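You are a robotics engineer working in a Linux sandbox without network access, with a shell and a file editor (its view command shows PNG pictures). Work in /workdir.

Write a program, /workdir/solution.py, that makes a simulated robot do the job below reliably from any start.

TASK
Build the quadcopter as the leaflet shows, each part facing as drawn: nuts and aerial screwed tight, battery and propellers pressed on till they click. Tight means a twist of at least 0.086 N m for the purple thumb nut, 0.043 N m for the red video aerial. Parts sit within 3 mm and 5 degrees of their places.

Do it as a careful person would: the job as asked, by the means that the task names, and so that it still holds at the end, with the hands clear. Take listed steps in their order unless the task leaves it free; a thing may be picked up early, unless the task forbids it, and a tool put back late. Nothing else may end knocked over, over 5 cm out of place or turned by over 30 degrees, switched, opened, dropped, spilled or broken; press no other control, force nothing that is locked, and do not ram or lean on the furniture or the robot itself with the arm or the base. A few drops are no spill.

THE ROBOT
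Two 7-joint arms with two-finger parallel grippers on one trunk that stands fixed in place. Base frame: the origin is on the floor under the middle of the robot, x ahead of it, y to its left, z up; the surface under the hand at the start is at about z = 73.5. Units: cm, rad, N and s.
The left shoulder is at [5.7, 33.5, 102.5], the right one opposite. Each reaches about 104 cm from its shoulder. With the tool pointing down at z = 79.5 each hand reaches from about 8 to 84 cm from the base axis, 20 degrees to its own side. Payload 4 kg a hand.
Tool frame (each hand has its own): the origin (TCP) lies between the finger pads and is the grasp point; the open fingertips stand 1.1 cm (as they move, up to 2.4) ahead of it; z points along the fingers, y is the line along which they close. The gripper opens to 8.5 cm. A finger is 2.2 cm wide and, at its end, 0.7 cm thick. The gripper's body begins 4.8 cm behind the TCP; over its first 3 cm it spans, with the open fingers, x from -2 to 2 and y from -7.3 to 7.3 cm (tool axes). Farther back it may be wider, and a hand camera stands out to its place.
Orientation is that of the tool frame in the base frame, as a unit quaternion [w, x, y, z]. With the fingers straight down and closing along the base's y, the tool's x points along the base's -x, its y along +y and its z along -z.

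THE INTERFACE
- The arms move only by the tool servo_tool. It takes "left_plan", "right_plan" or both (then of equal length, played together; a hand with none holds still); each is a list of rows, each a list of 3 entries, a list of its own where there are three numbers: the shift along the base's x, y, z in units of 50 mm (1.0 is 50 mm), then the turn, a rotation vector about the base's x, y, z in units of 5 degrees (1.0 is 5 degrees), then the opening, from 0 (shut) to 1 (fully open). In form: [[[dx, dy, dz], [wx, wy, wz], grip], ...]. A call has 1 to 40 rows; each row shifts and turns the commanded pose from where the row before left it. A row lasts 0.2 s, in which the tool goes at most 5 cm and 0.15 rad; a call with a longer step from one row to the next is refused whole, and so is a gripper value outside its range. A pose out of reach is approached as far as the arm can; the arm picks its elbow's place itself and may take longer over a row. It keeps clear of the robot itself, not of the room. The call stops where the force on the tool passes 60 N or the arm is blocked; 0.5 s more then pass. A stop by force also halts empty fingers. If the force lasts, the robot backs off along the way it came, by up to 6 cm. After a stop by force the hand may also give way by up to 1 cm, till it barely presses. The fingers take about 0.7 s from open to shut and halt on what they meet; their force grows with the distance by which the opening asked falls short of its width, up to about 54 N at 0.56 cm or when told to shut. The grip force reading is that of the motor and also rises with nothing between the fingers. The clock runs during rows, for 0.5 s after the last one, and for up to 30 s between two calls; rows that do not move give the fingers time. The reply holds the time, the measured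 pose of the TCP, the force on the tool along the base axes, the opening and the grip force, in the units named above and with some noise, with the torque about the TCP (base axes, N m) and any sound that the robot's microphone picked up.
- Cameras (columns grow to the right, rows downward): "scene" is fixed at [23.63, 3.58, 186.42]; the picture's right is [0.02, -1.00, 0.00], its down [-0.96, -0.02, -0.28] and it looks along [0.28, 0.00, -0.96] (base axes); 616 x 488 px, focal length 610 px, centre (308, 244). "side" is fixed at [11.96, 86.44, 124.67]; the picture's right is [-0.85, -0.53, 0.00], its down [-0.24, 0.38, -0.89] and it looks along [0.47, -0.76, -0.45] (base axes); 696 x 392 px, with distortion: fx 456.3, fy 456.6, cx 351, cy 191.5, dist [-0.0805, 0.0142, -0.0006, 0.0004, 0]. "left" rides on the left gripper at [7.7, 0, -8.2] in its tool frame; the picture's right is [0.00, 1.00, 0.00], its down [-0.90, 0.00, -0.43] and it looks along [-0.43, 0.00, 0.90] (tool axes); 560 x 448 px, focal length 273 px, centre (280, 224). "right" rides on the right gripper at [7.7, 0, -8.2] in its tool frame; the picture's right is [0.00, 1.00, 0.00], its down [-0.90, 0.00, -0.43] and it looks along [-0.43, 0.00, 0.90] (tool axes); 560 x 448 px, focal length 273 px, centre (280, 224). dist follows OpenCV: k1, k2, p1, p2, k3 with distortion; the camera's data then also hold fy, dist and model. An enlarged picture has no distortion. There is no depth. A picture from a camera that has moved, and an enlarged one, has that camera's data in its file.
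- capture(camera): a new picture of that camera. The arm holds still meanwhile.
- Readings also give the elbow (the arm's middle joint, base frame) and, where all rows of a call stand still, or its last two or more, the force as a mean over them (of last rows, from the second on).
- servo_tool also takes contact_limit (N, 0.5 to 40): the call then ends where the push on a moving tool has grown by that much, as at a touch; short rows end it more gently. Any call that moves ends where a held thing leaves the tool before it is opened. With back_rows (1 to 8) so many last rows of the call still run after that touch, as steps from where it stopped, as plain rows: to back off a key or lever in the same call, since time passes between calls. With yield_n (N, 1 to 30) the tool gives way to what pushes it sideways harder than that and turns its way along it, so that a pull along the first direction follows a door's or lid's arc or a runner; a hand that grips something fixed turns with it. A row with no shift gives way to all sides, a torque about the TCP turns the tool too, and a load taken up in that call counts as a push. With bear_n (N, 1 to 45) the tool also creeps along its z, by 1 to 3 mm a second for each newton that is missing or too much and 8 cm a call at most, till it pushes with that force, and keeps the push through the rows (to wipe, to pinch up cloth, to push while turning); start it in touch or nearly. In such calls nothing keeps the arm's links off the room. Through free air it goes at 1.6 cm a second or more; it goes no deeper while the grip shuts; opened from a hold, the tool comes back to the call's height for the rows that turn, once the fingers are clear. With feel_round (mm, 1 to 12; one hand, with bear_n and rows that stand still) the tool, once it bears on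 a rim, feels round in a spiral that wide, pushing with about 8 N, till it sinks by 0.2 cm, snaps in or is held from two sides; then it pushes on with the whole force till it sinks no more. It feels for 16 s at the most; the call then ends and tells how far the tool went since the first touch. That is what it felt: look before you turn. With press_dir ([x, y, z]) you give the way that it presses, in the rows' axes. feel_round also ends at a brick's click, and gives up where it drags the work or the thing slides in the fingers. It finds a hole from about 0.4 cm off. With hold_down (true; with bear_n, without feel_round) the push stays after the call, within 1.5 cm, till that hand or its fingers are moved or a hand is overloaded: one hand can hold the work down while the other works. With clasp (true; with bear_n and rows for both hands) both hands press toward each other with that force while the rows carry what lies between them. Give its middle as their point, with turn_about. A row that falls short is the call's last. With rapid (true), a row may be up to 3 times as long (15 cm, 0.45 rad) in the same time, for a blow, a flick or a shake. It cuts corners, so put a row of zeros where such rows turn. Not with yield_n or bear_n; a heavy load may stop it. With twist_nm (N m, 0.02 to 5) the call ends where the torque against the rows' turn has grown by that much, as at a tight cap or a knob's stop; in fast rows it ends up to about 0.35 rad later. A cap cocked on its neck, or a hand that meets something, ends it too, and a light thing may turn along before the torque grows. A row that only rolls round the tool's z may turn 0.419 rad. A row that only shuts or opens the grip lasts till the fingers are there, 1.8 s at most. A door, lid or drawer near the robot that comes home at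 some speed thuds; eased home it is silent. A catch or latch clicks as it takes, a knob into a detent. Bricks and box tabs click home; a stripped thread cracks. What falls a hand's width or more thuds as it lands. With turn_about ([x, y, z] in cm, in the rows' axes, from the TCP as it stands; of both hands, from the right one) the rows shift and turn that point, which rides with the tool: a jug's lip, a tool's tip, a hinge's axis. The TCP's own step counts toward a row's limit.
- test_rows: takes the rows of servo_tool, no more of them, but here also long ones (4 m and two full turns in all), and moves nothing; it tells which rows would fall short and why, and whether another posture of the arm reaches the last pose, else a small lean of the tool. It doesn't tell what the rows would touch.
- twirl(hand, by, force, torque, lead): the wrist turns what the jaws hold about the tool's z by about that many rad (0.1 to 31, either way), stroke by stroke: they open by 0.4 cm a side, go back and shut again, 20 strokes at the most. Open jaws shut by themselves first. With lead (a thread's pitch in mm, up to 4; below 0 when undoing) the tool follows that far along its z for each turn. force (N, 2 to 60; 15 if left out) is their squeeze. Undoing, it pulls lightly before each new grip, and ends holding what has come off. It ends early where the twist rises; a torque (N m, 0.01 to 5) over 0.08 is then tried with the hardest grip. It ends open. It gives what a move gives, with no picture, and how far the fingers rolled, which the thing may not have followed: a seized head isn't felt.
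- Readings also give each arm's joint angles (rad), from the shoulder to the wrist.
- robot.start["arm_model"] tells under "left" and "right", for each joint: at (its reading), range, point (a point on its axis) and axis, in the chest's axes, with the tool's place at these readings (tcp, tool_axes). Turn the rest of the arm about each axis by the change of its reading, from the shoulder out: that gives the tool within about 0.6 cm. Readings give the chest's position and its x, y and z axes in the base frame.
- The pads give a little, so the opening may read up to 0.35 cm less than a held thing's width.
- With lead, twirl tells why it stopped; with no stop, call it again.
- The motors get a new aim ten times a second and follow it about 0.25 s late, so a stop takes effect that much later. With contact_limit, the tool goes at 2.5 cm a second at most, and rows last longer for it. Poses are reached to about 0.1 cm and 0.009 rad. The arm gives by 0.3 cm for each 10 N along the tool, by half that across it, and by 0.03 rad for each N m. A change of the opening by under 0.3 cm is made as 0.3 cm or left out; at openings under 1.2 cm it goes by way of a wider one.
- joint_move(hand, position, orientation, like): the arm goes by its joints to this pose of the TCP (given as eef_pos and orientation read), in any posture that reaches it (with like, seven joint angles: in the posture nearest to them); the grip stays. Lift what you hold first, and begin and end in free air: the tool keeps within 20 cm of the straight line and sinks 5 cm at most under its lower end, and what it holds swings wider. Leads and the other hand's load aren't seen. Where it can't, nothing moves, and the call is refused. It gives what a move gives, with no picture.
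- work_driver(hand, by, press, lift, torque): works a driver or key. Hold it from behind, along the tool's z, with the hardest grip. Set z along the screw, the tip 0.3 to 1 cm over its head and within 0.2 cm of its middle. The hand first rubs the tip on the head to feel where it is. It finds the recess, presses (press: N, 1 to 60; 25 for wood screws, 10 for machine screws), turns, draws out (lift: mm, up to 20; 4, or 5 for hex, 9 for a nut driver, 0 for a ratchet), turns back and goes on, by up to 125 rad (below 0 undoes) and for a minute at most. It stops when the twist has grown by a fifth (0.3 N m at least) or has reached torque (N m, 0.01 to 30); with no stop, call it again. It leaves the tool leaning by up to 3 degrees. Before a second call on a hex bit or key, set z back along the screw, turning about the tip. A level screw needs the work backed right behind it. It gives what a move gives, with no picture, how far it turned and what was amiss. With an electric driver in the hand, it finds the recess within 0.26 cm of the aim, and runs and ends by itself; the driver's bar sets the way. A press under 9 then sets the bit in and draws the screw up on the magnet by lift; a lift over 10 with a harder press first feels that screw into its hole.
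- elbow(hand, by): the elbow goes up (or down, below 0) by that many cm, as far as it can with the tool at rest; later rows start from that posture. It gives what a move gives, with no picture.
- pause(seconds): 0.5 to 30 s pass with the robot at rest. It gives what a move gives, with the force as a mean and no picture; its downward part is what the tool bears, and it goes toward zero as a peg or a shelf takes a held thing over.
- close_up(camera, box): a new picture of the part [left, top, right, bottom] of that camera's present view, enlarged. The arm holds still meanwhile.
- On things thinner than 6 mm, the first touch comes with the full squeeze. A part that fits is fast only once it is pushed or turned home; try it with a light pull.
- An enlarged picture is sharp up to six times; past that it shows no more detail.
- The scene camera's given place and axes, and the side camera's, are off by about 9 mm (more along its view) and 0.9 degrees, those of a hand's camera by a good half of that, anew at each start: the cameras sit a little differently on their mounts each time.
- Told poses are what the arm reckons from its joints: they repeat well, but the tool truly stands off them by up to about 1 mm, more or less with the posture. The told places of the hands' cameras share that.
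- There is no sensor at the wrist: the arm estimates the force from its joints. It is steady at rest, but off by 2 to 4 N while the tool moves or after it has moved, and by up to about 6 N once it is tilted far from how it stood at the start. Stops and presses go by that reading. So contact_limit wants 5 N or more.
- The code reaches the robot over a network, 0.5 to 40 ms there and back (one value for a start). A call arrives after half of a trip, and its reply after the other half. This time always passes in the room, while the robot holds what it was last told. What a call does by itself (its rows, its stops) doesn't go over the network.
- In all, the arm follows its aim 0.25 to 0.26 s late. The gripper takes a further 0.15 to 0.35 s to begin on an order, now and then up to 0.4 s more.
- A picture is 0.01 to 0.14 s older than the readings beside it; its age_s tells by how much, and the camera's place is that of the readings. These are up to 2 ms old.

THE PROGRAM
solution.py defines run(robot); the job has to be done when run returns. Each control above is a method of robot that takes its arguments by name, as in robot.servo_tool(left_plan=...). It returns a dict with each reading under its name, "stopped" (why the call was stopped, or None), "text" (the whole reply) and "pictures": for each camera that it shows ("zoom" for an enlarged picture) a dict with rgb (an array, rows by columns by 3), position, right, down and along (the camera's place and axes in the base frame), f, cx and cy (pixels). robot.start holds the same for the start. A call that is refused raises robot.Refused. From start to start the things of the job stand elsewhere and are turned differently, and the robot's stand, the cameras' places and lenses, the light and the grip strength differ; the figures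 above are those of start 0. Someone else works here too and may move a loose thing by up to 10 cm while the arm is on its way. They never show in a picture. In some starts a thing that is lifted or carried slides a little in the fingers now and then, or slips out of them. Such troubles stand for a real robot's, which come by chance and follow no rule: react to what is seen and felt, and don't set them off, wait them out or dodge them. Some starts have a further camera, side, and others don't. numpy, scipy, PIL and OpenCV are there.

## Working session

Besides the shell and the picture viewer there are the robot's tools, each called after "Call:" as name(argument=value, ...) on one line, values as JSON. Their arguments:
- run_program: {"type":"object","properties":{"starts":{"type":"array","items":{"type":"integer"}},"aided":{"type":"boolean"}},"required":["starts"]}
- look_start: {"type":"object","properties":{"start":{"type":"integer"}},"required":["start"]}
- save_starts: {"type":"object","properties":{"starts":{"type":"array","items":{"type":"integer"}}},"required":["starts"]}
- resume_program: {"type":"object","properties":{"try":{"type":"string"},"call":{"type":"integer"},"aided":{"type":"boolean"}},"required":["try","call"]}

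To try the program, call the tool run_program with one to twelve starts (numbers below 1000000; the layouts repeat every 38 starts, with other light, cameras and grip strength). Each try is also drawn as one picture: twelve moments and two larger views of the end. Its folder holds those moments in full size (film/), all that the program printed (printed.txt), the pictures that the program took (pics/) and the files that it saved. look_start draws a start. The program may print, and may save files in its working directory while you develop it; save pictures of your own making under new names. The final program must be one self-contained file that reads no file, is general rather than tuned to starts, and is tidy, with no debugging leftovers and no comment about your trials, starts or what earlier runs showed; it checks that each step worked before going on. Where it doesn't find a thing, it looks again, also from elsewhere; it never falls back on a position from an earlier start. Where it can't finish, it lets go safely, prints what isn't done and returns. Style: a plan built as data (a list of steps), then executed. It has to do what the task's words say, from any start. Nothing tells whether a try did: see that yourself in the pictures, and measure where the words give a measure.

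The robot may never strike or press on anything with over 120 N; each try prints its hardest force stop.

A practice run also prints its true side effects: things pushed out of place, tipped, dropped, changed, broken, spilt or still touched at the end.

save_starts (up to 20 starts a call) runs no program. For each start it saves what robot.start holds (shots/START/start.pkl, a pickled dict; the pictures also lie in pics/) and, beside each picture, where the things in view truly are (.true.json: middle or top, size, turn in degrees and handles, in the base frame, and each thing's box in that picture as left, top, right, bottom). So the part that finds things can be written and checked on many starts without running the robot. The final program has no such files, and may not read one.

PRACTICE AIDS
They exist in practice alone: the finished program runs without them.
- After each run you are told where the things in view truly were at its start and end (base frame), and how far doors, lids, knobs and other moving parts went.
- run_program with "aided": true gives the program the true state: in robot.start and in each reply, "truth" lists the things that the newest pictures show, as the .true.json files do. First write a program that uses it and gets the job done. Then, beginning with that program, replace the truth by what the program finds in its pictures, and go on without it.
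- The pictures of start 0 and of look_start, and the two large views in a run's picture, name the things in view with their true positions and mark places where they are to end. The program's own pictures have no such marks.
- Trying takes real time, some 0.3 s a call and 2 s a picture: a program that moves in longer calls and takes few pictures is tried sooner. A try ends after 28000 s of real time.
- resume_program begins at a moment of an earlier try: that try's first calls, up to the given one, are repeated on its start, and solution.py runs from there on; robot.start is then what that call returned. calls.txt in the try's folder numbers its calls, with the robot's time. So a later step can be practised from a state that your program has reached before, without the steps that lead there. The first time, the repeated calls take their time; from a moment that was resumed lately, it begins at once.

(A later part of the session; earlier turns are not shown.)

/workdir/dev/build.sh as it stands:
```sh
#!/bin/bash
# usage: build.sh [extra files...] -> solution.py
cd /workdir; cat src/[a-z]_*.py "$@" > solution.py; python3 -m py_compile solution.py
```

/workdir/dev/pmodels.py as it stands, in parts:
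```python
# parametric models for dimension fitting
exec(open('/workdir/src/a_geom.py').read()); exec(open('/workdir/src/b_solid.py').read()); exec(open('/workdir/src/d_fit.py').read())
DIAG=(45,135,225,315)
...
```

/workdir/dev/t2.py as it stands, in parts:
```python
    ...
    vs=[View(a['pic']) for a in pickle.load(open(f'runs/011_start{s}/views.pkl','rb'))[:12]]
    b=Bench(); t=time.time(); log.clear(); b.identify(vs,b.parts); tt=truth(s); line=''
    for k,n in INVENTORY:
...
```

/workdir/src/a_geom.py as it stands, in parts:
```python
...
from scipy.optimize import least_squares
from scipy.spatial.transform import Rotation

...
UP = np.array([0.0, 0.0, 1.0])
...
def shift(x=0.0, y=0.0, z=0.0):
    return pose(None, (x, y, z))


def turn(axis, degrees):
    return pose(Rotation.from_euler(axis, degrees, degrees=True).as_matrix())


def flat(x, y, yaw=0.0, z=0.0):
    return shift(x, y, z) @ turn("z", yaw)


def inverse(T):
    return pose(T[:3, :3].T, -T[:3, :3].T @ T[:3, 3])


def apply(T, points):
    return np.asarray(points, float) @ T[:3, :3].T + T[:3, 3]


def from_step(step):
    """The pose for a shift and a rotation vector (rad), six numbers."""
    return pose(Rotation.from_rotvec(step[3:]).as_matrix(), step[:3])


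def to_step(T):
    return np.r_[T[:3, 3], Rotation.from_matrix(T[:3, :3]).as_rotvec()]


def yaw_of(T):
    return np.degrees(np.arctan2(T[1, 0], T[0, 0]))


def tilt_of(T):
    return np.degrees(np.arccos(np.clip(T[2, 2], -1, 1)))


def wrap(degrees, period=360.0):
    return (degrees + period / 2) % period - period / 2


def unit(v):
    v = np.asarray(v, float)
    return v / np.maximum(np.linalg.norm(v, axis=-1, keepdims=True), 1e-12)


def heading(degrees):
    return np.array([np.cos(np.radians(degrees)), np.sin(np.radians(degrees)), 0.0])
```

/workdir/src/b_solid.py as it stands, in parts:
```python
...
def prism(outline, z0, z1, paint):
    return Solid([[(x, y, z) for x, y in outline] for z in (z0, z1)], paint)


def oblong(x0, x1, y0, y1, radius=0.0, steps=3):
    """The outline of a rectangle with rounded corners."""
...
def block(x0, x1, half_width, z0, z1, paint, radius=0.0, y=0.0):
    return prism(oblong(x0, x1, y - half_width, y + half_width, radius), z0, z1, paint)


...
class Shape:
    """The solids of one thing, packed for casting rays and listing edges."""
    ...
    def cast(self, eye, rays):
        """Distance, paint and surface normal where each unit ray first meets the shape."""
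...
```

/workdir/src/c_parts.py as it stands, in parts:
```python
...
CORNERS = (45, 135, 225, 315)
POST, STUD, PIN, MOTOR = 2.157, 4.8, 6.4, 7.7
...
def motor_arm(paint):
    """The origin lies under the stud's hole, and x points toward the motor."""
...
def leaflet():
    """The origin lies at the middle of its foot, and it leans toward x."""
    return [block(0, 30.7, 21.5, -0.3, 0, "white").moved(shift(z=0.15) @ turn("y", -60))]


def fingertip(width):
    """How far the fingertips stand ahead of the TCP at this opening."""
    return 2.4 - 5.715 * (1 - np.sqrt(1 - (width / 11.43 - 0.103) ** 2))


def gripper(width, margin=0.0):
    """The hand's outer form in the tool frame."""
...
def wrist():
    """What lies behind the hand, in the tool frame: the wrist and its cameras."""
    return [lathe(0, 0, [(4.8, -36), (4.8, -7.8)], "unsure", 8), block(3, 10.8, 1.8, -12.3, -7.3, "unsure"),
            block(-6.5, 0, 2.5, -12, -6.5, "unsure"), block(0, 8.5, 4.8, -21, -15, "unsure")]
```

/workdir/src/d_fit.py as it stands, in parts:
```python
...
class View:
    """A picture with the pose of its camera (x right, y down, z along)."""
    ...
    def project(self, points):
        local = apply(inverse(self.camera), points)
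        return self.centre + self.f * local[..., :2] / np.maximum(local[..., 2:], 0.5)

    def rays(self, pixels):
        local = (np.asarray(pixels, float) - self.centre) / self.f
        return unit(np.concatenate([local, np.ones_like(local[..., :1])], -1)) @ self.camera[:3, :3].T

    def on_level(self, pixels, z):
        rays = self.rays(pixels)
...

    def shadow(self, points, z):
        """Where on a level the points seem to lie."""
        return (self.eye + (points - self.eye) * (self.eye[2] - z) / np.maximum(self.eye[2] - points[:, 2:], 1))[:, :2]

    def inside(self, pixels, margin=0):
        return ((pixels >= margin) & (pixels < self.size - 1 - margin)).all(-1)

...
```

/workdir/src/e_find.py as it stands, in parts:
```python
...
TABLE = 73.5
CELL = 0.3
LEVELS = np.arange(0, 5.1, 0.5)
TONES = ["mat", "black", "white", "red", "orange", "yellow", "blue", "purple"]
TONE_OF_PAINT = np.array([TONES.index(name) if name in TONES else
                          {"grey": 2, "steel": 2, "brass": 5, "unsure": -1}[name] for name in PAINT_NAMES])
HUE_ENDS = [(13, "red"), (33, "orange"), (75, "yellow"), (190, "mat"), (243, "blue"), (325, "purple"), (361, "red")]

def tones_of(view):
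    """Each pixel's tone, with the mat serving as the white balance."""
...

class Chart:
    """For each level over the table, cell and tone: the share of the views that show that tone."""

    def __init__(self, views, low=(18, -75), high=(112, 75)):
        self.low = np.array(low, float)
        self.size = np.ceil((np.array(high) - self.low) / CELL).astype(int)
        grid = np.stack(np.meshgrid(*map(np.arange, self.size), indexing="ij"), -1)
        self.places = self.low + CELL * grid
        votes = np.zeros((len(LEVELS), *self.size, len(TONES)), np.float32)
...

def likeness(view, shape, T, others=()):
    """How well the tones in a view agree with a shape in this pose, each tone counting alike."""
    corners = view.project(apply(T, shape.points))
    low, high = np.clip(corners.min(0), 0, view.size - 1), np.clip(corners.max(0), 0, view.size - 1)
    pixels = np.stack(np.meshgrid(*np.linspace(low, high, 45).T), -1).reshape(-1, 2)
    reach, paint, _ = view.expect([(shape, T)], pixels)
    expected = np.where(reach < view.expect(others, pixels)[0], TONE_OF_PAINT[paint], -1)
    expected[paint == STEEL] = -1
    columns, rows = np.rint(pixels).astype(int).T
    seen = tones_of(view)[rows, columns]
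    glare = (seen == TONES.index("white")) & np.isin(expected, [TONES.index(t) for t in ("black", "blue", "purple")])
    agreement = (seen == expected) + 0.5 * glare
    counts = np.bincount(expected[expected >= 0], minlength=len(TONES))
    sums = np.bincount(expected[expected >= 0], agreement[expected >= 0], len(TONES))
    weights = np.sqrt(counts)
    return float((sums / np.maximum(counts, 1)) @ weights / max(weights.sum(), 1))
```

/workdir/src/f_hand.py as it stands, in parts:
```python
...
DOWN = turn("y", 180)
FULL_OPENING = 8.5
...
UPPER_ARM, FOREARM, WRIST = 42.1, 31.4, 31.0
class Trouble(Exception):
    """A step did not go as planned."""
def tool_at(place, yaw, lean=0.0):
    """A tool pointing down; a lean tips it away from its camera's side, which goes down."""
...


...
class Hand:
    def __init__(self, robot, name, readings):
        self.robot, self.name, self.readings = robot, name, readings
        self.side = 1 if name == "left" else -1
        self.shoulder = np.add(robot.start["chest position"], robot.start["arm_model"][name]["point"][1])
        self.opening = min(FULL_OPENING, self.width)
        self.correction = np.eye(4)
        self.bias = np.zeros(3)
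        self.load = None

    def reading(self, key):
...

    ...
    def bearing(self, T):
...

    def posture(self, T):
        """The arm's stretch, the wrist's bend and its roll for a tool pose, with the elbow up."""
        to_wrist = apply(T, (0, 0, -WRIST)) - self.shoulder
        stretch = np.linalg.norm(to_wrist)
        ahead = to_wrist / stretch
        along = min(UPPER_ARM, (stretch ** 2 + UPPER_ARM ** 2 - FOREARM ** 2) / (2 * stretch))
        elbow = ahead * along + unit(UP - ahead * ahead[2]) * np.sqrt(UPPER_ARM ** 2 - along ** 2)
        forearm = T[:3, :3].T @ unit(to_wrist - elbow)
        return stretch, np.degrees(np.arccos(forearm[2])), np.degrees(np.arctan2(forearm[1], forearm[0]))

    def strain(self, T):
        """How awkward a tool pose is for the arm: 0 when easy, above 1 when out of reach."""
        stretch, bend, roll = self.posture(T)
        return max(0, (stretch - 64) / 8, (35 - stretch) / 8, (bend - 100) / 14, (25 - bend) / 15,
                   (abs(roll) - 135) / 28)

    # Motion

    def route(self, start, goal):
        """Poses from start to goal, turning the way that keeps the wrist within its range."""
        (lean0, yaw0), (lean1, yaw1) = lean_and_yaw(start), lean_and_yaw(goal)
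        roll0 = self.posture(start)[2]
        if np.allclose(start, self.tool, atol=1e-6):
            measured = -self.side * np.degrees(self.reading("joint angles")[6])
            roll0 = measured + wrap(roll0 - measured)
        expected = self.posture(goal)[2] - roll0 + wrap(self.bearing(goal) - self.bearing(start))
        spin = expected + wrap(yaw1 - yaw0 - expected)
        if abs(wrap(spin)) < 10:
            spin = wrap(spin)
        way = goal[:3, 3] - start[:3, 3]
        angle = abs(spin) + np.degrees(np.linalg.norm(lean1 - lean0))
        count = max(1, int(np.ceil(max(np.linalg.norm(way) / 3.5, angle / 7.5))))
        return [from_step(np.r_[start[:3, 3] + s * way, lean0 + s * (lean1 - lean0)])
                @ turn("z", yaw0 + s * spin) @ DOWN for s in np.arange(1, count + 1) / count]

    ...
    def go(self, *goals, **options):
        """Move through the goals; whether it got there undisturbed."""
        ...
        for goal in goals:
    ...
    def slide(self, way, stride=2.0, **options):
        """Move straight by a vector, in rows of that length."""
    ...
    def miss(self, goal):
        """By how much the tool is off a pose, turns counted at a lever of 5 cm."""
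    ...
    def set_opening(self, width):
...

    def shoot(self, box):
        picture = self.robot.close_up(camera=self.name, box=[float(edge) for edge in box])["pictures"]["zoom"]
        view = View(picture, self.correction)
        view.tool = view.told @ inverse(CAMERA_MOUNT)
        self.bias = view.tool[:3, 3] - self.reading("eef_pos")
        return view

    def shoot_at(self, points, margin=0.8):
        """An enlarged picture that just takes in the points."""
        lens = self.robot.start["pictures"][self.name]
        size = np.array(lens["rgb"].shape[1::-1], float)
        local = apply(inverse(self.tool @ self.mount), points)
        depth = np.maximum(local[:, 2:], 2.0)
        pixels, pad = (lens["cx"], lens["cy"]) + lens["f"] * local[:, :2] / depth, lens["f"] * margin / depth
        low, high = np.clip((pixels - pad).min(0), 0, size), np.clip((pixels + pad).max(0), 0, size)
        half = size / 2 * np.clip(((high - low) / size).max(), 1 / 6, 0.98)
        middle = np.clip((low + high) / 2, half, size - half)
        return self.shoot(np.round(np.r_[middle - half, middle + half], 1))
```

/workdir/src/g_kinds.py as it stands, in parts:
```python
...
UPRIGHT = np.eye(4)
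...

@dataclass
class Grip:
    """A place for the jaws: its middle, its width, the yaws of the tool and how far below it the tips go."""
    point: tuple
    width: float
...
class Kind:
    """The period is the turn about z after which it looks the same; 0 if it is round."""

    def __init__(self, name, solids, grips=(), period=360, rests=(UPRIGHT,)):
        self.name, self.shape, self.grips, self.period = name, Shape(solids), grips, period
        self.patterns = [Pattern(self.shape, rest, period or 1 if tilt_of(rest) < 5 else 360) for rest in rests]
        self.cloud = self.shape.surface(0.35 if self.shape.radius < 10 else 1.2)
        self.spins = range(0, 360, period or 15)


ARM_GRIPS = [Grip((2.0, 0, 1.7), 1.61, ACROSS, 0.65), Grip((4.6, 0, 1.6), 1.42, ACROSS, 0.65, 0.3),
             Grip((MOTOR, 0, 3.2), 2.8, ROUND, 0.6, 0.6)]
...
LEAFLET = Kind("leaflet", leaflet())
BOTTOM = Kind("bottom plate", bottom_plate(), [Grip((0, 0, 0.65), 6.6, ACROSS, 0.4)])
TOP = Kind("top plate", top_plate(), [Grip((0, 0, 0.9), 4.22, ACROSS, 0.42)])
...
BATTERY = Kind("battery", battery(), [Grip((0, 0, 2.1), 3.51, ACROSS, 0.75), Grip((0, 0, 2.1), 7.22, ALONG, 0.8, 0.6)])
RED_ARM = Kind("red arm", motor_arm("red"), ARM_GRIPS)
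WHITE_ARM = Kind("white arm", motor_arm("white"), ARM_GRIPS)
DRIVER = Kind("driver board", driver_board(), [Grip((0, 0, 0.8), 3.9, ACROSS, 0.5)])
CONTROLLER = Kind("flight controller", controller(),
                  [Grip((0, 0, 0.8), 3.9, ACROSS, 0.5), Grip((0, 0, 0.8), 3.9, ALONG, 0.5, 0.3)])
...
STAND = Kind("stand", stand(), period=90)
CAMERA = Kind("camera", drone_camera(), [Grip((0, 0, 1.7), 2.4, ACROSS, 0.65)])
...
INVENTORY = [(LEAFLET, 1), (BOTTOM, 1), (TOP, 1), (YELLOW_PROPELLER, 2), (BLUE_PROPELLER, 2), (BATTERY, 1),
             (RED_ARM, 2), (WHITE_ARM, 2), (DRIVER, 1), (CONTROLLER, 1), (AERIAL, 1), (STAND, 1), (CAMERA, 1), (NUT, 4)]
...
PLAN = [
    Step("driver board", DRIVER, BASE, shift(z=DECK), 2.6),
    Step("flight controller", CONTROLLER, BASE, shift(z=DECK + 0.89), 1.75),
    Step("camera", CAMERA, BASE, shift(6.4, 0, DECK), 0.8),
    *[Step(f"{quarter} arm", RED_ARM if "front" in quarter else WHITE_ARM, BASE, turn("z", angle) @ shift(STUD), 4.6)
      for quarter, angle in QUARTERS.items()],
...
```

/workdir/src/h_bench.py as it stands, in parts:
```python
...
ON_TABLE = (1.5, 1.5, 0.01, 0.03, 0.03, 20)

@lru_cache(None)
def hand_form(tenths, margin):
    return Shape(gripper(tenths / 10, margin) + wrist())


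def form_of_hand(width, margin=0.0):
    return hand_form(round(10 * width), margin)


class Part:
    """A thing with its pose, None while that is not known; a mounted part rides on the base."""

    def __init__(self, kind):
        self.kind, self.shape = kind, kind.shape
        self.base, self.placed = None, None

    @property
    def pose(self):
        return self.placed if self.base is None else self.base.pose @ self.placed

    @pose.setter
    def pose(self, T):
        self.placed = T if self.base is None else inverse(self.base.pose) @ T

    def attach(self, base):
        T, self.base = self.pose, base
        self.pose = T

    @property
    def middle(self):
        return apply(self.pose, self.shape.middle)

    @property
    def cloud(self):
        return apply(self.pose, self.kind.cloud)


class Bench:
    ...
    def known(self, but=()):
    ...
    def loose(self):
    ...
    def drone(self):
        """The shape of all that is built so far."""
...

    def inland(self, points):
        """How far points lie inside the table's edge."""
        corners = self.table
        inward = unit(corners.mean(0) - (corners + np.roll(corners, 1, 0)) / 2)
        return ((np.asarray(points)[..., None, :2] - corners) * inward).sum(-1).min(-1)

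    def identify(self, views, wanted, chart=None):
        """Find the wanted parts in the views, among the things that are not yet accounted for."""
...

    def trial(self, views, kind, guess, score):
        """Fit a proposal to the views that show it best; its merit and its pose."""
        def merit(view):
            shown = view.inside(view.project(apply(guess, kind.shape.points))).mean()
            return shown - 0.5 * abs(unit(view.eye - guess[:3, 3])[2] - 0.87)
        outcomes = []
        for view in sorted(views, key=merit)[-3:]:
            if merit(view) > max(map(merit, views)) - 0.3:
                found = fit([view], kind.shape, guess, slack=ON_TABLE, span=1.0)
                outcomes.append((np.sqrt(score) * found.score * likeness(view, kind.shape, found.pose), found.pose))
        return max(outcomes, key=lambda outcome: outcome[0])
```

```bash
cd /workdir && python - <<'E'
p='src/e_find.py'; s=open(p).read()
a=s.index("class Chart:"); b=s.index("def likeness")
s=s[:a]+'''def pixels_of(view):
    return np.stack(np.meshgrid(*map(np.arange, view.size)), -1)


def filled(shape, corners):
    """A mask of the convex hull of corners given as (column, row)."""
    hull = cv2.convexHull(np.ascontiguousarray(np.rint(np.clip(corners, -2e4, 2e4)), np.int32))
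    return cv2.fillConvexPoly(np.zeros(shape, np.uint8), hull, 1) > 0


def inland(table, points):
    """How far points lie inside the table's outline."""
    inward = unit(table.mean(0) - (table + np.roll(table, 1, 0)) / 2)
    return (np.asarray(points)[..., :2] @ inward.T - (table * inward).sum(1)).min(-1)


class Chart:
    """For each level over the table, cell and tone: how far the views speak for that tone.

    What lies beyond the table's edge counts little, and what lies within the
    corners of a screen not at all.
    """
    LOW, HIGH = np.array([15.0, -78.0]), np.array([115.0, 78.0])

    def __init__(self, views, table=None, screen=None):
        self.size = np.ceil((self.HIGH - self.LOW) / CELL).astype(int)
        self.places = self.LOW + CELL * np.stack(np.meshgrid(*map(np.arange, self.size), indexing="ij"), -1)
        votes = np.zeros((len(LEVELS), *self.size, len(TONES) + 1), np.float32)
        for view in views:
            pixels, tones = pixels_of(view), tones_of(view)
            marks = SPEAKS_FOR[tones]
            if table is not None:
                beyond = inland(table, view.on_level(pixels, TABLE)) < 0.3
                marks[beyond] = SPEAKS_FOR_BEYOND[tones[beyond]]
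            downward = -view.rays(pixels)[..., 2]
            trust = np.clip((1 - downward) / 0.09, 0.1, 1) * (downward > 0.4)
            if screen is not None:
                trust[filled(tones.shape, view.project(screen))] = 0
            marks = cv2.GaussianBlur(marks * np.float32(trust[..., None]), (0, 0), 0.3 * CELL * view.f / (view.eye[2] - TABLE))
            lens = np.array([[view.f, 0, view.centre[0]], [0, view.f, view.centre[1]], [0, 0, 1]])
            for k, level in enumerate(LEVELS):
                ground = np.column_stack([(0, CELL, 0), (CELL, 0, 0), np.r_[self.LOW, TABLE + level] - view.eye])
                votes[k] += cv2.warpPerspective(marks, lens @ view.camera[:3, :3].T @ ground, tuple(self.size[::-1]),
                                                flags=cv2.INTER_NEAREST | cv2.WARP_INVERSE_MAP)
        self.seen = votes[..., -1] > 0.05
        self.shares = votes[..., :-1] / np.maximum(votes[..., -1:], 0.05)
        self.shares[~self.seen] = UNSEEN

    def cells(self, places):
        cells = np.rint((np.asarray(places)[..., :2] - self.LOW) / CELL).astype(int)
        return tuple(np.clip(cells[..., k], 0, self.size[k] - 1) for k in (0, 1))

    def tabletop(self):
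        """The corners of the largest stretch of mat."""
        mat = cv2.morphologyEx(np.uint8(self.seen[0] & (self.shares[0, ..., 0] > 0.5)), cv2.MORPH_OPEN, np.ones((5, 5)))
        outline = max(cv2.findContours(mat, cv2.RETR_EXTERNAL, cv2.CHAIN_APPROX_SIMPLE)[0], key=cv2.contourArea)
        return self.LOW + CELL * cv2.boxPoints(cv2.minAreaRect(outline))[:, ::-1]

    def covered(self, points, margin):
        marks = np.ones(self.size, bool)
        marks[self.cells(points)] = False
        return ndimage.distance_transform_edt(marks, CELL) <= margin

    def matches(self, pattern, taken, count):
        """The best places for a pattern outside the taken cells, as (score, pose), the best first."""
        seeds = np.argwhere(~taken & (self.shares[pattern.levels[0], ..., pattern.tones[0]] > 0.35))
        seeds = seeds[::1 + len(seeds) // 4000]
        shares, strides = self.shares.ravel(), np.array(self.shares.strides) // self.shares.itemsize
        around_it = pattern.tones == 0
        best, best_yaw = np.zeros(len(seeds)), np.zeros(len(seeds))
        for yaw in pattern.yaws:
            offsets = np.rint(apply(turn("z", yaw), pattern.points - pattern.points[0])[:, :2] / CELL).astype(int)
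            index = (seeds @ strides[1:3])[:, None] + offsets @ strides[1:3] + pattern.tones
            found = shares.take(index + pattern.levels * strides[0], mode="clip")
            found[:, around_it] = np.maximum(found[:, around_it], shares.take(index[:, around_it], mode="clip"))
            score = np.exp(np.log(found @ pattern.groups + 0.01) @ pattern.weights)
            best_yaw = np.where(score > best, yaw, best_yaw)
            best = np.maximum(best, score)
        lever = (pattern.middle - pattern.points[0])[:2] @ [1, 1j]
        middles = self.places[tuple(seeds.T)] @ [1, 1j] + lever * np.exp(1j * np.radians(best_yaw))
        results = []
        while len(results) < count and best.max(initial=0) > 0.3:
            k = best.argmax()
            T = flat(*self.places[tuple(seeds[k])], best_yaw[k], TABLE) @ shift(*-pattern.points[0, :2])
            results.append((best[k], T @ pattern.rest))
            other_way = abs(wrap(best_yaw - best_yaw[k], pattern.period)) > 65
            best = best * ((abs(middles - middles[k]) > 3) | other_way)
        return results


class Pattern:
    """How a shape at rest looks from above: points with their tones, and mat around them."""

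    def __init__(self, shape, rest, period):
        self.rest, self.period, self.middle = rest, period, apply(rest, shape.points).mean(0)
        corners = apply(rest, shape.points)[:, :2]
        step = 0.1 if shape.radius < 10 else 0.3
        axes = [np.arange(low - 1.2, high + 1.2, step) for low, high in zip(corners.min(0), corners.max(0))]
        grid = np.stack(np.meshgrid(*axes, [0.0], indexing="ij"), -1)[:, :, 0]
        eye = np.array([0, 0, 500.0])
        reach, paint, _ = shape.cast(apply(inverse(rest), eye), unit(grid - eye).reshape(-1, 3) @ rest[:3, :3])
        reach, tones = reach.reshape(grid.shape[:2]), TONE_OF_PAINT[paint].reshape(grid.shape[:2])
        gap, nearest = ndimage.distance_transform_edt(np.isinf(reach), step, return_indices=True)
        heights = (np.linalg.norm(grid - eye, axis=-1) - reach)[tuple(nearest)]
        tones[(heights > LEVELS[-1]) | ((gap > 0) & (abs(gap - 0.6) > 0.15))] = -1

        areas = np.bincount(tones[tones >= 0], minlength=len(TONES)) * step ** 2
        telling = areas ** 0.3 * TELLING
        shown = [tone for tone in np.argsort(-telling) if areas[tone] > 1.1]
        cells = []
        for tone in shown:
            depth = ndimage.distance_transform_edt(tones == tone, step)
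            inner = np.argwhere(depth >= np.clip(0.7 * depth.max(), step, 0.3))
            picks = np.linspace(0, len(inner) - 1, int(np.clip(2 * areas[tone], 12, 45))).astype(int)
            cells += [np.unravel_index(depth.argmax(), depth.shape), *inner[picks]]
        cells = tuple(np.transpose(cells))
        self.points, self.tones = grid[cells], tones[cells]
        self.levels = np.rint(heights[cells] / LEVELS[1]).astype(int)
        member = self.tones[:, None] == shown
        self.groups = np.float32(member / member.sum(0))
        self.weights = areas[shown] ** 0.3 / (areas[shown] ** 0.3).sum()
        extent = max(3, np.linalg.norm(self.points - self.points[0], axis=1).max())
        self.yaws = np.linspace(0, period, int(np.ceil(np.radians(period) * extent / 0.8)), endpoint=False)


'''+s[b:]
s=s.replace('''HUE_ENDS =''','''TELLING = np.array([0, 1, 1, 3, 3, 3, 3, 3])
# Rows: the tone seen. Columns: the tone it speaks for, then 1. Glare turns dark paints white.
SPEAKS_FOR = np.float32(np.c_[np.eye(8), np.ones(8)])
SPEAKS_FOR[2, [1, 6, 7]] = 0.5, 0.2, 0.2
SPEAKS_FOR_BEYOND = np.float32(np.c_[np.full(8, 0.7), np.diag([0, 0.3, 0.3, 1, 0.3, 0.3, 1, 1])[:, 1:], np.ones(8)])
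UNSEEN = np.array([0.6] + [0.2] * 7)
HUE_ENDS =''')
a=s.index("    glare = (seen"); b=s.index("    counts = np.bincount")
s=s[:a]+"    agreement = SPEAKS_FOR[seen, expected]\n"+s[b:]
open(p,'w').write(s)

p='src/h_bench.py'; s=open(p).read()
a=s.index("    def inland(self"); b=s.index("    def trial(")
s=s[:a]+'''    def identify(self, views, wanted):
        """Find the wanted parts in the views, among the things that are not yet accounted for."""
        for part in wanted:
            part.pose = None
        screen = None if self.leaflet.pose is None else apply(self.leaflet.pose, LEAFLET.shape.points)
        chart = Chart(views, self.table, screen)
        taken = chart.covered(np.concatenate([np.zeros((1, 3))] + [part.cloud for part in self.known([self.leaflet])]), 0.5)
        for kind in dict.fromkeys(part.kind for part in wanted):
            missing = [part for part in wanted if part.kind is kind]
            proposals = [match for pattern in kind.patterns for match in chart.matches(pattern, taken, len(missing) + 3)]
            trials = [self.trial(views, kind, guess, score) for score, guess in proposals]
            for score, T in sorted(trials, key=lambda trial: -trial[0]):
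                if missing and score > 0.25 and taken[chart.cells(apply(T, kind.cloud))].mean() < 0.3:
                    missing.pop().pose = T
                    taken |= chart.covered(apply(T, kind.cloud), 0.5)

'''+s[b:]
open(p,'w').write(s)
p='src/d_fit.py'; s=open(p).read()
a=s.index("    def shadow(self"); b=s.index("    def inside(self")
s=s[:a]+s[b:]
open(p,'w').write(s)
p='dev/t2.py'; s=open(p).read()
s=s.replace("b.identify(vs,b.parts)","b.table=Chart(vs).tabletop(); b.identify(vs,b.parts[:1]); b.identify(vs,b.parts[1:])")
open(p,'w').write(s)
E
python dev/t2.py 0 2 6 12 15 19 20 22
```

```text
load 0.7 [1911, 3294, 2394, 691, 684, 1221, 1516, 1516, 868, 696, 485, 483, 428, 226]
0 8  leafl:0.90/0.66 botto:0.60/0.08 top p:0.48/0.03 yello:0.90/0.09 blue :0.95/0.18 batte:0.77/0.04 red a:0.47/0.05 white:0.63/0.08 drive:0.46/0.01 fligh:0.70/0.00 aeria:0.72/0.00 stand:0.87/0.45 camer:0.58/0.20 thumb:0.57/0.00
2 9  leafl:0.89/0.86 botto:0.69/0.06 top p:0.43/0.04 yello:0.91/0.09 blue :0.94/0.09 batte:0.80/0.10 red a:0.44/0.13 white:0.67/0.08 drive:0.52/0.02 fligh:0.77/0.00 aeria:0.74/0.00 stand:0.85/0.35 camer:0.88/0.23 thumb:0.55/0.00
6 8  leafl:0.75/0.73 botto:0.46/0.06 top p:0.47/0.00 yello:0.92/0.19 blue :0.96/0.20 batte:0.80/0.04 red a:0.40/0.08 white:0.56/0.08 drive:0.47/0.03 fligh:0.43/0.01 aeria:0.65/0.05 stand:0.86/0.66 camer:0.67/0.16 thumb:0.53/0.52 MISSING
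    thumb nut 0.52 [78. 37.] 8    thumb nut 0.55 [41. 41.] -6    thumb nut 0.53 [81. 42.] 11    thumb nut 0.54 [75. 41.] -10
  T [('small', [39.5, 5.7], 31.0), ('white', [57.4, 31.2], 148.0), ('white', [57.3, 23.0], -2.0)]
12 8  leafl:0.91/0.65 botto:0.43/0.07 top p:0.77/0.03 yello:0.93/0.09 blue :0.94/0.14 batte:0.89/0.07 red a:0.44/0.06 white:0.62/0.11 drive:0.43/0.00 fligh:0.76/0.00 aeria:0.60/0.00 stand:0.86/0.41 camer:0.75/0.17 thumb:0.48/0.00
15 8  leafl:0.63/0.55 botto:0.75/0.11 top p:0.51/0.03 yello:0.92/0.08 blue :0.93/0.11 batte:0.72/0.17 red a:0.43/0.04 white:0.62/0.14 drive:0.27/0.07 fligh:0.85/0.00 aeria:0.71/0.02 stand:0.86/0.56 camer:0.65/0.18 thumb:0.55/0.00
19 8  leafl:0.90/0.72 botto:0.76/0.16 top p:0.82/0.03 yello:0.84/0.20 blue :0.91/0.15 batte:0.97/0.03 red a:0.41/0.06 white:0.61/0.06 drive:0.47/0.01 fligh:0.57/0.00 aeria:0.73/0.08 stand:0.83/0.30 camer:0.68/0.07 thumb:0.58/0.00
20 8  leafl:0.89/0.65 botto:0.39/0.07 top p:0.81/0.03 yello:0.90/0.30 blue :0.89/0.07 batte:0.75/0.06 red a:0.44/0.13 white:0.62/0.17 drive:0.42/0.02 fligh:0.38/0.00 aeria:0.78/0.00 stand:0.79/0.36 camer:0.48/0.09 thumb:0.53/0.05
22 7  leafl:0.84/0.52 botto:0.79/0.07 top p:0.82/0.05 yello:0.89/0.09 blue :0.93/0.10 batte:0.80/0.07 red a:0.47/0.05 white:0.65/0.10 drive:0.40/0.02 fligh:0.50/0.00 aeria:0.80/0.07 stand:0.86/0.29 camer:0.76/0.11 thumb:0.52/0.00
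```

```bash
cd /workdir && python - <<'E'
p='src/h_bench.py'; s=open(p).read()
s=s.replace("for part in self.known([self.leaflet])]), 0.5)","for part in self.known([self.leaflet])]), 0.35)")
s=s.replace(".mean() < 0.3:",".mean() < 0.55:").replace("chart.covered(apply(T, kind.cloud), 0.5)","chart.covered(apply(T, kind.cloud), 0.35)")
open(p,'w').write(s)

p='src/f_hand.py'; s=open(p).read()
a=s.index("    def posture(self"); b=s.index("    # Motion")
s=s[:a]+'''    def posture(self, T):
        """The arm's stretch, the wrist's bend and its roll for tool poses, with the elbow up."""
        to_wrist = T[..., :3, 3] - WRIST * T[..., :3, 2] - self.shoulder
        stretch = np.linalg.norm(to_wrist, axis=-1, keepdims=True)
        ahead = to_wrist / stretch
        along = np.minimum(UPPER_ARM, (stretch ** 2 + UPPER_ARM ** 2 - FOREARM ** 2) / (2 * stretch))
        elbow = ahead * along + unit(UP - ahead * ahead[..., 2:]) * np.sqrt(UPPER_ARM ** 2 - along ** 2)
        x, y, z = np.einsum("...ji,...j->i...", T[..., :3, :3], unit(to_wrist - elbow))
        return stretch[..., 0], np.degrees(np.arccos(z)), np.degrees(np.arctan2(y, x))

    def strain(self, T):
        """How awkward tool poses are for the arm: 0 when easy, above 1 when out of reach."""
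        stretch, bend, roll = self.posture(T)
        limits = [(stretch - 63) / 8, (35 - stretch) / 8, (bend - 98) / 14, (25 - bend) / 15, (abs(roll) - 130) / 28]
        for failed in self.out_of_reach:
            limits.append(2.0 * (np.abs(T - failed)[..., :3, :] * [10, 10, 10, 1] < 3).all((-1, -2)))
        return np.maximum(0, np.max(limits, 0))

'''+s[b:]
s=s.replace("        self.load = None\n","        self.out_of_reach = []\n        self.load, self.load_pose = None, None\n")
s=s.replace('''    def shoot(self, box):
        picture = self.robot.close_up(camera=self.name, box=[float(edge) for edge in box])["pictures"]["zoom"]
''','''    def aimed_at(self, point, yaw, lean, distance):
        """The tool pose from which the camera looks straight at a point."""
        T = tool_at(point, yaw, lean)
        return T @ shift(*-apply(self.mount, (0, 0, distance)))

    def shoot(self, middle, share):
        """An enlarged picture; its middle and its size are given as shares of the whole."""
        size = np.array(self.robot.start["pictures"][self.name]["rgb"].shape[1::-1])
        half = np.clip(share, 1 / 6, 0.99) / 2
        middle = np.clip(middle, half, 1 - half)
        box = np.clip(np.round([(middle - half) * size, (middle + half) * size], 1), 0, size)
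        picture = self.robot.close_up(camera=self.name, box=box.ravel().tolist())["pictures"]["zoom"]
''')
a=s.index("        low, high = np.clip((pixels - pad)")
s=s[:a]+'''        low, high = np.clip((pixels - pad).min(0) / size, 0, 1), np.clip((pixels + pad).max(0) / size, 0, 1)
        return self.shoot((low + high) / 2, (high - low).max())

    def calibrate(self, sightings, shape):
        """Correct the camera's mount so that the sightings (view, pose) of one thing on the table agree."""
        corners = shape.points[::max(1, len(shape.points) // 40)]
        seen = [(view.told, apply(inverse(view.camera) @ T, corners)) for view, T in sightings]

        def errors(values):
            truth = sightings[0][1].copy()
            truth = flat(*truth[:2, 3] + values[6:8], yaw_of(truth) + values[8], TABLE)
            gaps = []
            for told, local in seen:
                expected = apply(inverse(told @ from_step(values[:6])) @ truth, corners)
                gaps.append((expected[:, :2] / expected[:, 2:] - local[:, :2] / local[:, 2:]) * 20)
            return np.r_[np.ravel(gaps), 0.1 * values[:3], 5 * values[3:6]]

        solution = least_squares(errors, np.zeros(9), loss="soft_l1", f_scale=0.05)
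        self.correction = from_step(solution.x[:6])
        return np.sqrt(np.mean(solution.fun ** 2))


'''
open(p,'w').write(s)
E
cat > src/i_choose.py <<'E'
# ----------------------------------------------------------------------------
# Choosing: grasps, places to set things down, and the place to build.
# ----------------------------------------------------------------------------

LEANS = (0, 12, -12, 24, -24, 35, -35, 45, -45)
LEAST_ROOM = 0.12


@dataclass
class Transfer:
    """A way to take a part somewhere; the hold is the tool's pose in the part's frame."""
    hand: Hand
    grip: Grip
    hold: np.ndarray
    opening: float
    goal: np.ndarray
    cost: float


def lean_of(T):
    return np.degrees(np.arccos(np.clip(-T[..., 2, 2], -1, 1)))


def holds_on(kind, T, leans):
    """The grips and tool poses (in the part's frame) with which a part can be taken up."""
    for grip in kind.grips:
        point = apply(T, grip.point)
        depth = min(grip.depth, point[2] - TABLE - 0.2)
        for yaw in grip.yaws:
            across = T[:3, :3] @ heading(yaw + 90)
            if abs(across[2]) < (0.13 if tilt_of(T) > 30 else 0.5):
                ahead = unit(np.cross(across, UP))
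                frame = inverse(T) @ pose(np.column_stack([ahead, across, np.cross(ahead, across)]), point)
                for lean in leans:
                    beyond = (depth - 1.1 * abs(np.sin(np.radians(lean)))) / np.cos(np.radians(lean))
                    yield grip, frame @ turn("y", -lean) @ DOWN @ shift(z=beyond - fingertip(grip.width))


def room_to_grip(bench, part, T, grip, hold, opening):
    """The least gap around the hand, open and shut, when it is at a part in this pose."""
    tool, gap = T @ hold, 1.0
    for width in (opening, grip.width + 0.3):
        form = form_of_hand(width)
        heights = apply(tool, form.points)[:, 2] - TABLE
        if heights.min() < 0.1 or heights[form.points[:, 2] < -3].min() < 0.8:
            return -1.0
        if form.gap(apply(inverse(hold), part.kind.cloud), 0.1) < 0.03:
            return -1.0
        gap = bench.room(form, tool, [part], gap)
    return gap


def best_transfer(bench, hands, part, start, goals, straight):
    """The cheapest way to take a part from a pose to one of the goals, or None.

    If it is to be straight, the tool has to point down at the goal.
    """
    holds = list(holds_on(part.kind, start, (0,) if straight else LEANS))
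    if not holds or not len(goals):
        return None
    in_part = np.array([hold for _, hold in holds])
    picks, places = start @ in_part, np.array(goals)[:, None] @ in_part
    turning = np.arccos(np.clip(((places[..., :3, :3] * picks[:, :3, :3]).sum((-1, -2)) - 1) / 2, -1, 1))
    awkward = ([grip.drawback for grip, _ in holds] + 0.05 * turning + (lean_of(picks) + lean_of(places)) / 80
               + np.where(lean_of(places) > (12 if straight else 50), np.inf, 0))
    if straight and part.kind.lookout is not None:
        awkward += 0.15 * (1 - in_part[:, :3, 0] @ part.kind.lookout)
    strains = np.array([np.broadcast_arrays(hand.strain(picks), hand.strain(places)) for hand in hands])
    costs = awkward + np.where(strains.max(1) > 1, np.inf, 0.5 * (strains ** 2).sum(1))

    @lru_cache(None)
    def room_at_start(k):
        grip, hold = holds[k]
        openings = [min(FULL_OPENING, grip.width + more) for more in (1.5, 0.8)]
        rooms = [room_to_grip(bench, part, start, grip, hold, opening) for opening in openings]
        return (rooms[0], openings[0]) if rooms[0] >= min(0.5, rooms[1]) else (rooms[1], openings[1])

    best = None
    for index in np.argsort(costs, axis=None)[:3000]:
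        h, g, k = np.unravel_index(index, costs.shape)
        if costs[h, g, k] >= (best.cost - 0.05 if best else np.inf):
            break
        (grip, hold), (room, opening) = holds[k], room_at_start(k)
        if room > LEAST_ROOM:
            room = min(room, room_to_grip(bench, part, goals[g], grip, hold, grip.width + 0.7))
            cost = costs[h, g, k] + max(0, 0.6 - room)
            if room > LEAST_ROOM and (best is None or cost < best.cost):
                best = Transfer(hands[h], grip, hold, opening, goals[g], cost)
    return best


def gap_to_drone(sites, points):
    """How far points lie from the finished drone's arms and body, for sites given as (x, y, yaw)."""
    sites = np.asarray(sites, float)
    local = (points[:, :2] @ [1, 1j] - (sites[..., :2] @ [1, 1j])[..., None]) * np.exp(-1j * np.radians(sites[..., 2:] + 45))
    along, aside = np.maximum(abs(local.real), abs(local.imag)), np.minimum(abs(local.real), abs(local.imag))
    return np.minimum(np.hypot(np.maximum(along - STUD - MOTOR, 0), aside) - 1.6, abs(local) - 8.2)


def in_the_way(sites, part, T):
    """Whether a loose part in this pose hampers the building, or could no longer be taken up."""
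    grip = apply(T, [part.kind.grips[0].point])
    wide_berth = 8.0 if part.kind.period == 120 else 4.0
    return ((gap_to_drone(sites, apply(T, part.kind.cloud[::25])).min(-1) < 1.5)
            | (gap_to_drone(sites, grip)[..., 0] < wide_berth))


def best_site(bench, hands):
    """Where to build, as (x, y, yaw): where the fewest things have to be moved beforehand."""
    here = (*bench.base.pose[:2, 3], yaw_of(bench.base.pose))
    sites = np.array([here, *product(range(36, 72, 2), range(-30, 31, 2), here[2] + np.arange(-45, 45, 15))])
    moved = np.arange(len(sites)) > 0
    motors = (sites[:, :2] @ [1, 1j])[:, None] + (STUD + MOTOR) * np.exp(1j * np.radians(sites[:, 2:] + CORNERS))
    motors = np.stack([motors.real, motors.imag], -1)
    shoulders = np.array([hand.shoulder[:2] for hand in hands])
    to_motors = np.linalg.norm(motors - shoulders[:, None, None], axis=-1)
    to_middle = np.linalg.norm(sites[:, :2] - shoulders[:, None], axis=-1)
    reaches_motors = (to_motors.max(-1) < 69) & (to_motors.min(-1) > 30)
    reaches_body = (to_middle < 61) & (to_middle > 37)

    cost = moved * (1.0 + 0.01 * np.linalg.norm(sites[:, :2] - here[:2], axis=1) + 0.001 * abs(sites[:, 2] - here[2]))
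    cost += 0.05 * np.maximum(0, to_middle.min(0) - 55)
    cost += 50 * ((to_motors.min(0).max(-1) > 68) | ~reaches_body.any(0) | (inland(bench.table, motors).min(-1) < 4))
    for part in bench.known([bench.base]):
        if part.kind is LEAFLET:
            cost += 50 * (gap_to_drone(sites, part.cloud[part.cloud[:, 2] < TABLE + 1]).min(-1) < 6)
        elif part.kind is STAND:
            cost += 50 * (gap_to_drone(sites, part.cloud[::25]).min(-1) < 2)
        else:
            takes = np.linalg.norm(part.middle[:2] - shoulders, axis=1) < 70
            delivers = takes[:, None] & (reaches_motors if part.kind.period == 120 else reaches_body)
            hampers = in_the_way(sites, part, part.pose) & (moved | (part.kind not in EARLY))
            cost += np.maximum(hampers, 0.8 * ~delivers.any(0))
    return sites[cost.argmin()]


def free_spots(bench, hands, part, site):
    """Places with room for a part at any yaw, the best first."""
    spots = np.array(list(product(range(28, 80, 2), range(-56, 57, 2))), float)
    size = np.linalg.norm(part.kind.cloud[:, :2] - part.shape.middle[:2], axis=1).max()
    others = np.concatenate([other.cloud[::8] for other in bench.known([part])])
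    room = cKDTree(others[others[:, 2] < TABLE + 8, :2]).query(spots)[0] - size
    clear = gap_to_drone(site, spots) > max(size + 2, 8.5 if part.kind.period == 120 else 5)
    reach = np.array([np.linalg.norm(spots - hand.shoulder[:2], axis=1) for hand in hands])
    cost = (0.3 * np.maximum(0, 6 - room) + 0.01 * np.linalg.norm(spots - part.middle[:2], axis=1)
            + 0.1 * np.maximum(0, abs(reach - 51).min(0) - 11))
    order = [k for k in np.argsort(cost) if clear[k] and room[k] > 1.5 and inland(bench.table, spots[k]) > size + 3]
    chosen = []
    for spot in spots[order]:
        if all(np.linalg.norm(spot - other) > 5 for other in chosen):
            chosen.append(spot)
    return chosen


def resting(kind, spot, rest=UPRIGHT):
    """The poses of a part at rest on a spot."""
    middle = apply(rest, kind.shape.middle)
    return [flat(*spot, yaw, TABLE) @ shift(-middle[0], -middle[1]) @ rest for yaw in range(0, 360, 15)]


def best_relay(bench, hands, part, site, seats):
    """A way to set a part down upright on a free spot from which it can go to its seat, or else nearer to that."""
    spots = free_spots(bench, hands, part, site)
    options = []
    for spot in spots:
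        option = best_transfer(bench, hands, part, part.pose, resting(part.kind, spot), False)
        if option and (not seats or best_transfer(bench, hands, part, option.goal, seats, True)):
            options.append(option)
            if len(options) == 3:
                break
    if options:
        return min(options, key=lambda option: option.cost + 0.1 * options.index(option))
    middle = np.mean([hand.shoulder[:2] for hand in hands], 0) + (42, 0)
    for spot in sorted(spots, key=lambda spot: np.linalg.norm(spot - middle))[:10]:
        for rest in part.kind.rests:
            goals = resting(part.kind, spot, rest)[::2]
            if tilt_of(rest) > 30:
                goals = [T for T in goals if best_transfer(bench, hands, part, T, resting(part.kind, spot), False)]
            option = best_transfer(bench, hands, part, part.pose, goals, False)
            if option:
                return option
    return None


E
python - <<'E'
p='/workdir/src/i_choose.py'; s=open(p).read()
s=s.replace("        return min(options, key=lambda option: option.cost + 0.1 * options.index(option))","        return options[np.argmin([option.cost + 0.1 * k for k, option in enumerate(options)])]")
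open(p,'w').write(s)
p='/workdir/src/a_geom.py'; s=open(p).read()
s=s.replace("from scipy.spatial.transform","from scipy.spatial import cKDTree\nfrom scipy.spatial.transform")
open(p,'w').write(s)
p='/workdir/src/g_kinds.py'; s=open(p).read()
s=s.replace('''    """The period is the turn about z after which it looks the same; 0 if it is round."""

    def __init__(self, name, solids, grips=(), period=360, rests=(UPRIGHT,)):
        self.name, self.shape, self.grips, self.period = name, Shape(solids), grips, period
''','''    """A kind of thing.

    The period is the turn about z after which it looks the same, 0 if it is round. The rests
    are the ways it may lie on the table, and the lookout is the side to have the camera on.
    """

    def __init__(self, name, solids, grips=(), period=360, rests=(UPRIGHT,), lookout=None):
        self.name, self.shape, self.grips, self.period = name, Shape(solids), grips, period
        self.rests, self.lookout = rests, lookout
        self.bounds = Shape([block(*self.shape.points[:, 0].min() * np.array([1, 0]) + [0, self.shape.points[:, 0].max()],
                                   abs(self.shape.points[:, 1]).max(), 0, self.shape.points[:, 2].max(), "unsure")])
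''')
s=s.replace('''        self.bounds = Shape([block(*self.shape.points[:, 0].min() * np.array([1, 0]) + [0, self.shape.points[:, 0].max()],
                                   abs(self.shape.points[:, 1]).max(), 0, self.shape.points[:, 2].max(), "unsure")])
''','''        low, high = self.shape.points.min(0), self.shape.points.max(0)
        self.bounds = Shape([prism(oblong(low[0], high[0], low[1], high[1]), low[2], high[2], "unsure")])
''')
s=s.replace('motor_arm("red"), ARM_GRIPS)','motor_arm("red"), ARM_GRIPS, lookout=(-1, 0, 0))').replace('motor_arm("white"), ARM_GRIPS)','motor_arm("white"), ARM_GRIPS, lookout=(-1, 0, 0))')
s=s.replace('''

@dataclass
class Step''','''EARLY = (DRIVER, CONTROLLER, CAMERA)


@dataclass
class Step''')
open(p,'w').write(s)
E
cat > src/j_work.py <<'E'
# ----------------------------------------------------------------------------
# The work.
# ----------------------------------------------------------------------------

SURVEY_HEIGHT = TABLE + 38.5
FREE = (1, 1, 1, 4, 4, 8)
CALIBRATION_VIEWS = [(-130, 0, 19), (-90, 22, 22), (-45, 0, 19), (45, 0, 19), (90, -10, 27), (130, 0, 19)]


def apart(shape, A, B):
    """How far a shape's points lie apart, at most, between two poses."""
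    return np.linalg.norm(apply(A, shape.points) - apply(B, shape.points), axis=1).max()


class Builder:
    def __init__(self, robot):
        readings = dict(robot.start)
        self.hands = [Hand(robot, name, readings) for name in ("left", "right")]
        self.bench = Bench()
        self.site = None

    # Moving

    def travel(self, hand, goal):
        """Move to a pose in free air, passing over all that lies between."""
        other = self.hands[hand is self.hands[0]]
        if not other.parked:
            other.parked = True
            self.cross(other, tool_at((38, 54 * other.side, TABLE + 32), 90 * other.side))
        hand.parked = False
        self.cross(hand, goal)
        if hand.miss(goal) > 0.4:
            hand.go(goal)
        if hand.miss(goal) > 0.4:
            hand.out_of_reach.append(goal)
            raise Trouble(f"the {hand.name} hand fell short of its pose")

    def cross(self, hand, goal):
        start = hand.tool
        forms = [(form_of_hand(max(hand.width, hand.opening)), UPRIGHT)]
        if hand.load:
            forms.append((hand.load.kind.bounds, hand.load_pose))
        low, high = sorted((start[2, 3], goal[2, 3]))
        for floor in low + np.array([0, 1.5, 3, 5, 8, 12, 17, 24]):
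            over_start, over_goal = (shift(z=max(0, floor - T[2, 3])) @ T for T in (start, goal))
            if all(apply(T @ held, form.points)[:, 2].min() > TABLE + 1.0
                   and self.bench.room(form, T @ held, [hand.load], 1.2) >= 1.2
                   for T in [over_start, *hand.route(over_start, over_goal, 0.5)] for form, held in forms):
                break
        if not hand.go(over_start, over_goal, goal):
            self.check_load(hand)
            raise Trouble(f"the {hand.name} hand was stopped on its way")

    # Looking

    def sweep(self, hand, yaw, stations):
        views = []
        for y in stations:
            self.travel(hand, tool_at((55, y * hand.side, SURVEY_HEIGHT), yaw * hand.side))
            views += [hand.shoot((middle, 0.45), 0.5) for middle in (0.25, 0.75)]
        return views

    def survey(self):
        """Look the table over from both sides, calibrating the cameras in between."""
        bench = self.bench
        for hand in self.hands:
            hand.go(shift(z=SURVEY_HEIGHT - hand.tool[2, 3]) @ hand.tool)
        outward = {hand: self.sweep(hand, 90, (5, 30)) for hand in self.hands}
        views = sum(outward.values(), [])
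        bench.table = Chart(views).tabletop()
        bench.identify(views, [bench.leaflet])
        bench.identify(views, bench.parts[1:])
        for hand in self.hands[::-1]:
            self.calibrate(hand)
            for view in outward[hand]:
                view.camera = view.told @ hand.correction
            views += self.sweep(hand, -90, (56, 30))
        bench.table = Chart(views).tabletop()
        bench.identify(views, [bench.leaflet])
        bench.identify(views, bench.parts[1:])

    def calibrate(self, hand):
        """Look at one part from all round, and correct the camera's mount till the views agree."""
        def tour(part):
            facing = hand.bearing(tool_at(part.middle, 0)) + 180
            return np.array([hand.aimed_at(part.middle, facing + roll, lean, distance)
                             for roll, lean, distance in CALIBRATION_VIEWS])

        def drawback(part):
            room = min(self.bench.room(form_of_hand(FULL_OPENING), T) for T in tour(part))
            return hand.strain(tour(part)).max() + (room < 3) + 0.3 * (part.shape.radius < 4) + 0.2 * (part.kind.period == 120)

        targets = [part for part in self.bench.known() if part.kind.grips and part.kind.period]
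        for part in sorted(targets, key=drawback)[:4]:
            sightings = []
            for T in tour(part):
                self.travel(hand, T)
                view = hand.shoot_at(part.cloud, 1.5)
                around_it = self.surroundings(hand, view, part)
                found = fit([view], part.shape, part.pose, around_it, (2, 2, 0.3, 0.3, 0.3, 10), 2.0)
                found = fit([view], part.shape, found.pose, around_it, FREE, 0.4)
                if found.score > 0.5:
                    sightings.append((view, found.pose))
            if len(sightings) >= 5 and hand.calibrate(sightings, part.shape) < 0.07:
                return
        raise Trouble(f"the {hand.name} camera could not be calibrated")

    def surroundings(self, hand, view, *but):
        """What else may show near some parts: the hand itself, its load and their neighbours."""
        scene = self.bench.scene(but[0].middle, but[0].shape.radius + 3, [*but, hand.load, self.bench.leaflet])
        scene.append((fingers(round(10 * hand.width)), view.tool))
        if hand.load and hand.load not in but:
            scene.append((hand.load.shape, view.tool @ hand.load_pose))
        return scene

    def spot(self, hand, part):
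        """Measure a part that should lie about where it was last seen; whether it does."""
        view = hand.shoot_at(part.cloud, 1.2)
        around_it = self.surroundings(hand, view, part)
        guesses = [part.pose @ turn("z", spin) for spin in ((0, 90, 180, 270) if part.kind is CONTROLLER else (0,))]
        fits = [fit([view], part.shape, guess, around_it, ON_TABLE, 0.8) for guess in guesses]
        merits = [found.score * likeness(view, part.shape, found.pose, around_it) for found in fits]
        if max(merits) > 0.3:
            part.pose = fits[np.argmax(merits)].pose
        return max(merits) > 0.3

    def search(self, hand, part):
        """Look for a part around where it was, from several sides, and then all over the table."""
        place, views = np.r_[part.middle[:2], TABLE], []
        part.pose = None
        facing = hand.bearing(tool_at(place, 0)) + 180
        options = np.array([hand.aimed_at(place, facing + roll, lean, 40)
                            for roll in range(-120, 121, 30) for lean in (-15, 0, 15, 30, 50)])
        options = [T for T in options[np.argsort(hand.strain(options))] if hand.strain(T) < 1
                   and self.bench.room(form_of_hand(FULL_OPENING), T) >= 3]
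        for _ in range(3):
            if options:
                T = options[0]
                options = [other for other in options if np.linalg.norm(apply(other, hand.mount[:3, 3]) - apply(T, hand.mount[:3, 3])) > 18]
                self.travel(hand, T)
                views.append(hand.shoot((0.5, 0.45), 0.55))
                self.bench.identify(views, [part])
                if part.pose is not None:
                    return
        raise Trouble(f"the {part.kind.name} was not found")

    def measure_load(self, hand, view):
        part = hand.load
        part.pose = view.tool @ hand.load_pose
        found = fit([view], part.shape, part.pose, self.surroundings(hand, view, part), (0.1, 0.1, 0.03, 1, 1, 1), 0.3)
        hand.load_pose = inverse(view.tool) @ found.pose
        part.pose = found.pose
        return found

    def measure_host(self, hand, view, host, span):
        bench, members = self.bench, list(self.bench.built.values())
        found = fit([view], bench.drone(), bench.base.pose, self.surroundings(hand, view, *members), ON_TABLE, span)
        bench.base.pose = found.pose
        if host is not bench.base:
            host.pose = fit([view], host.shape, host.pose, self.surroundings(hand, view, host),
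                            (0.1, 0.1, 0.01, 0.03, 0.03, 1), 0.2).pose
        return found

    # Handling

    def check_load(self, hand):
        if hand.load and hand.width < hand.grip.width - 0.45:
            part, hand.load = hand.load, None
            part.pose = hand.tool @ hand.load_pose
            raise Trouble(f"the {part.kind.name} slipped out of the fingers")

    def take(self, part, transfer):
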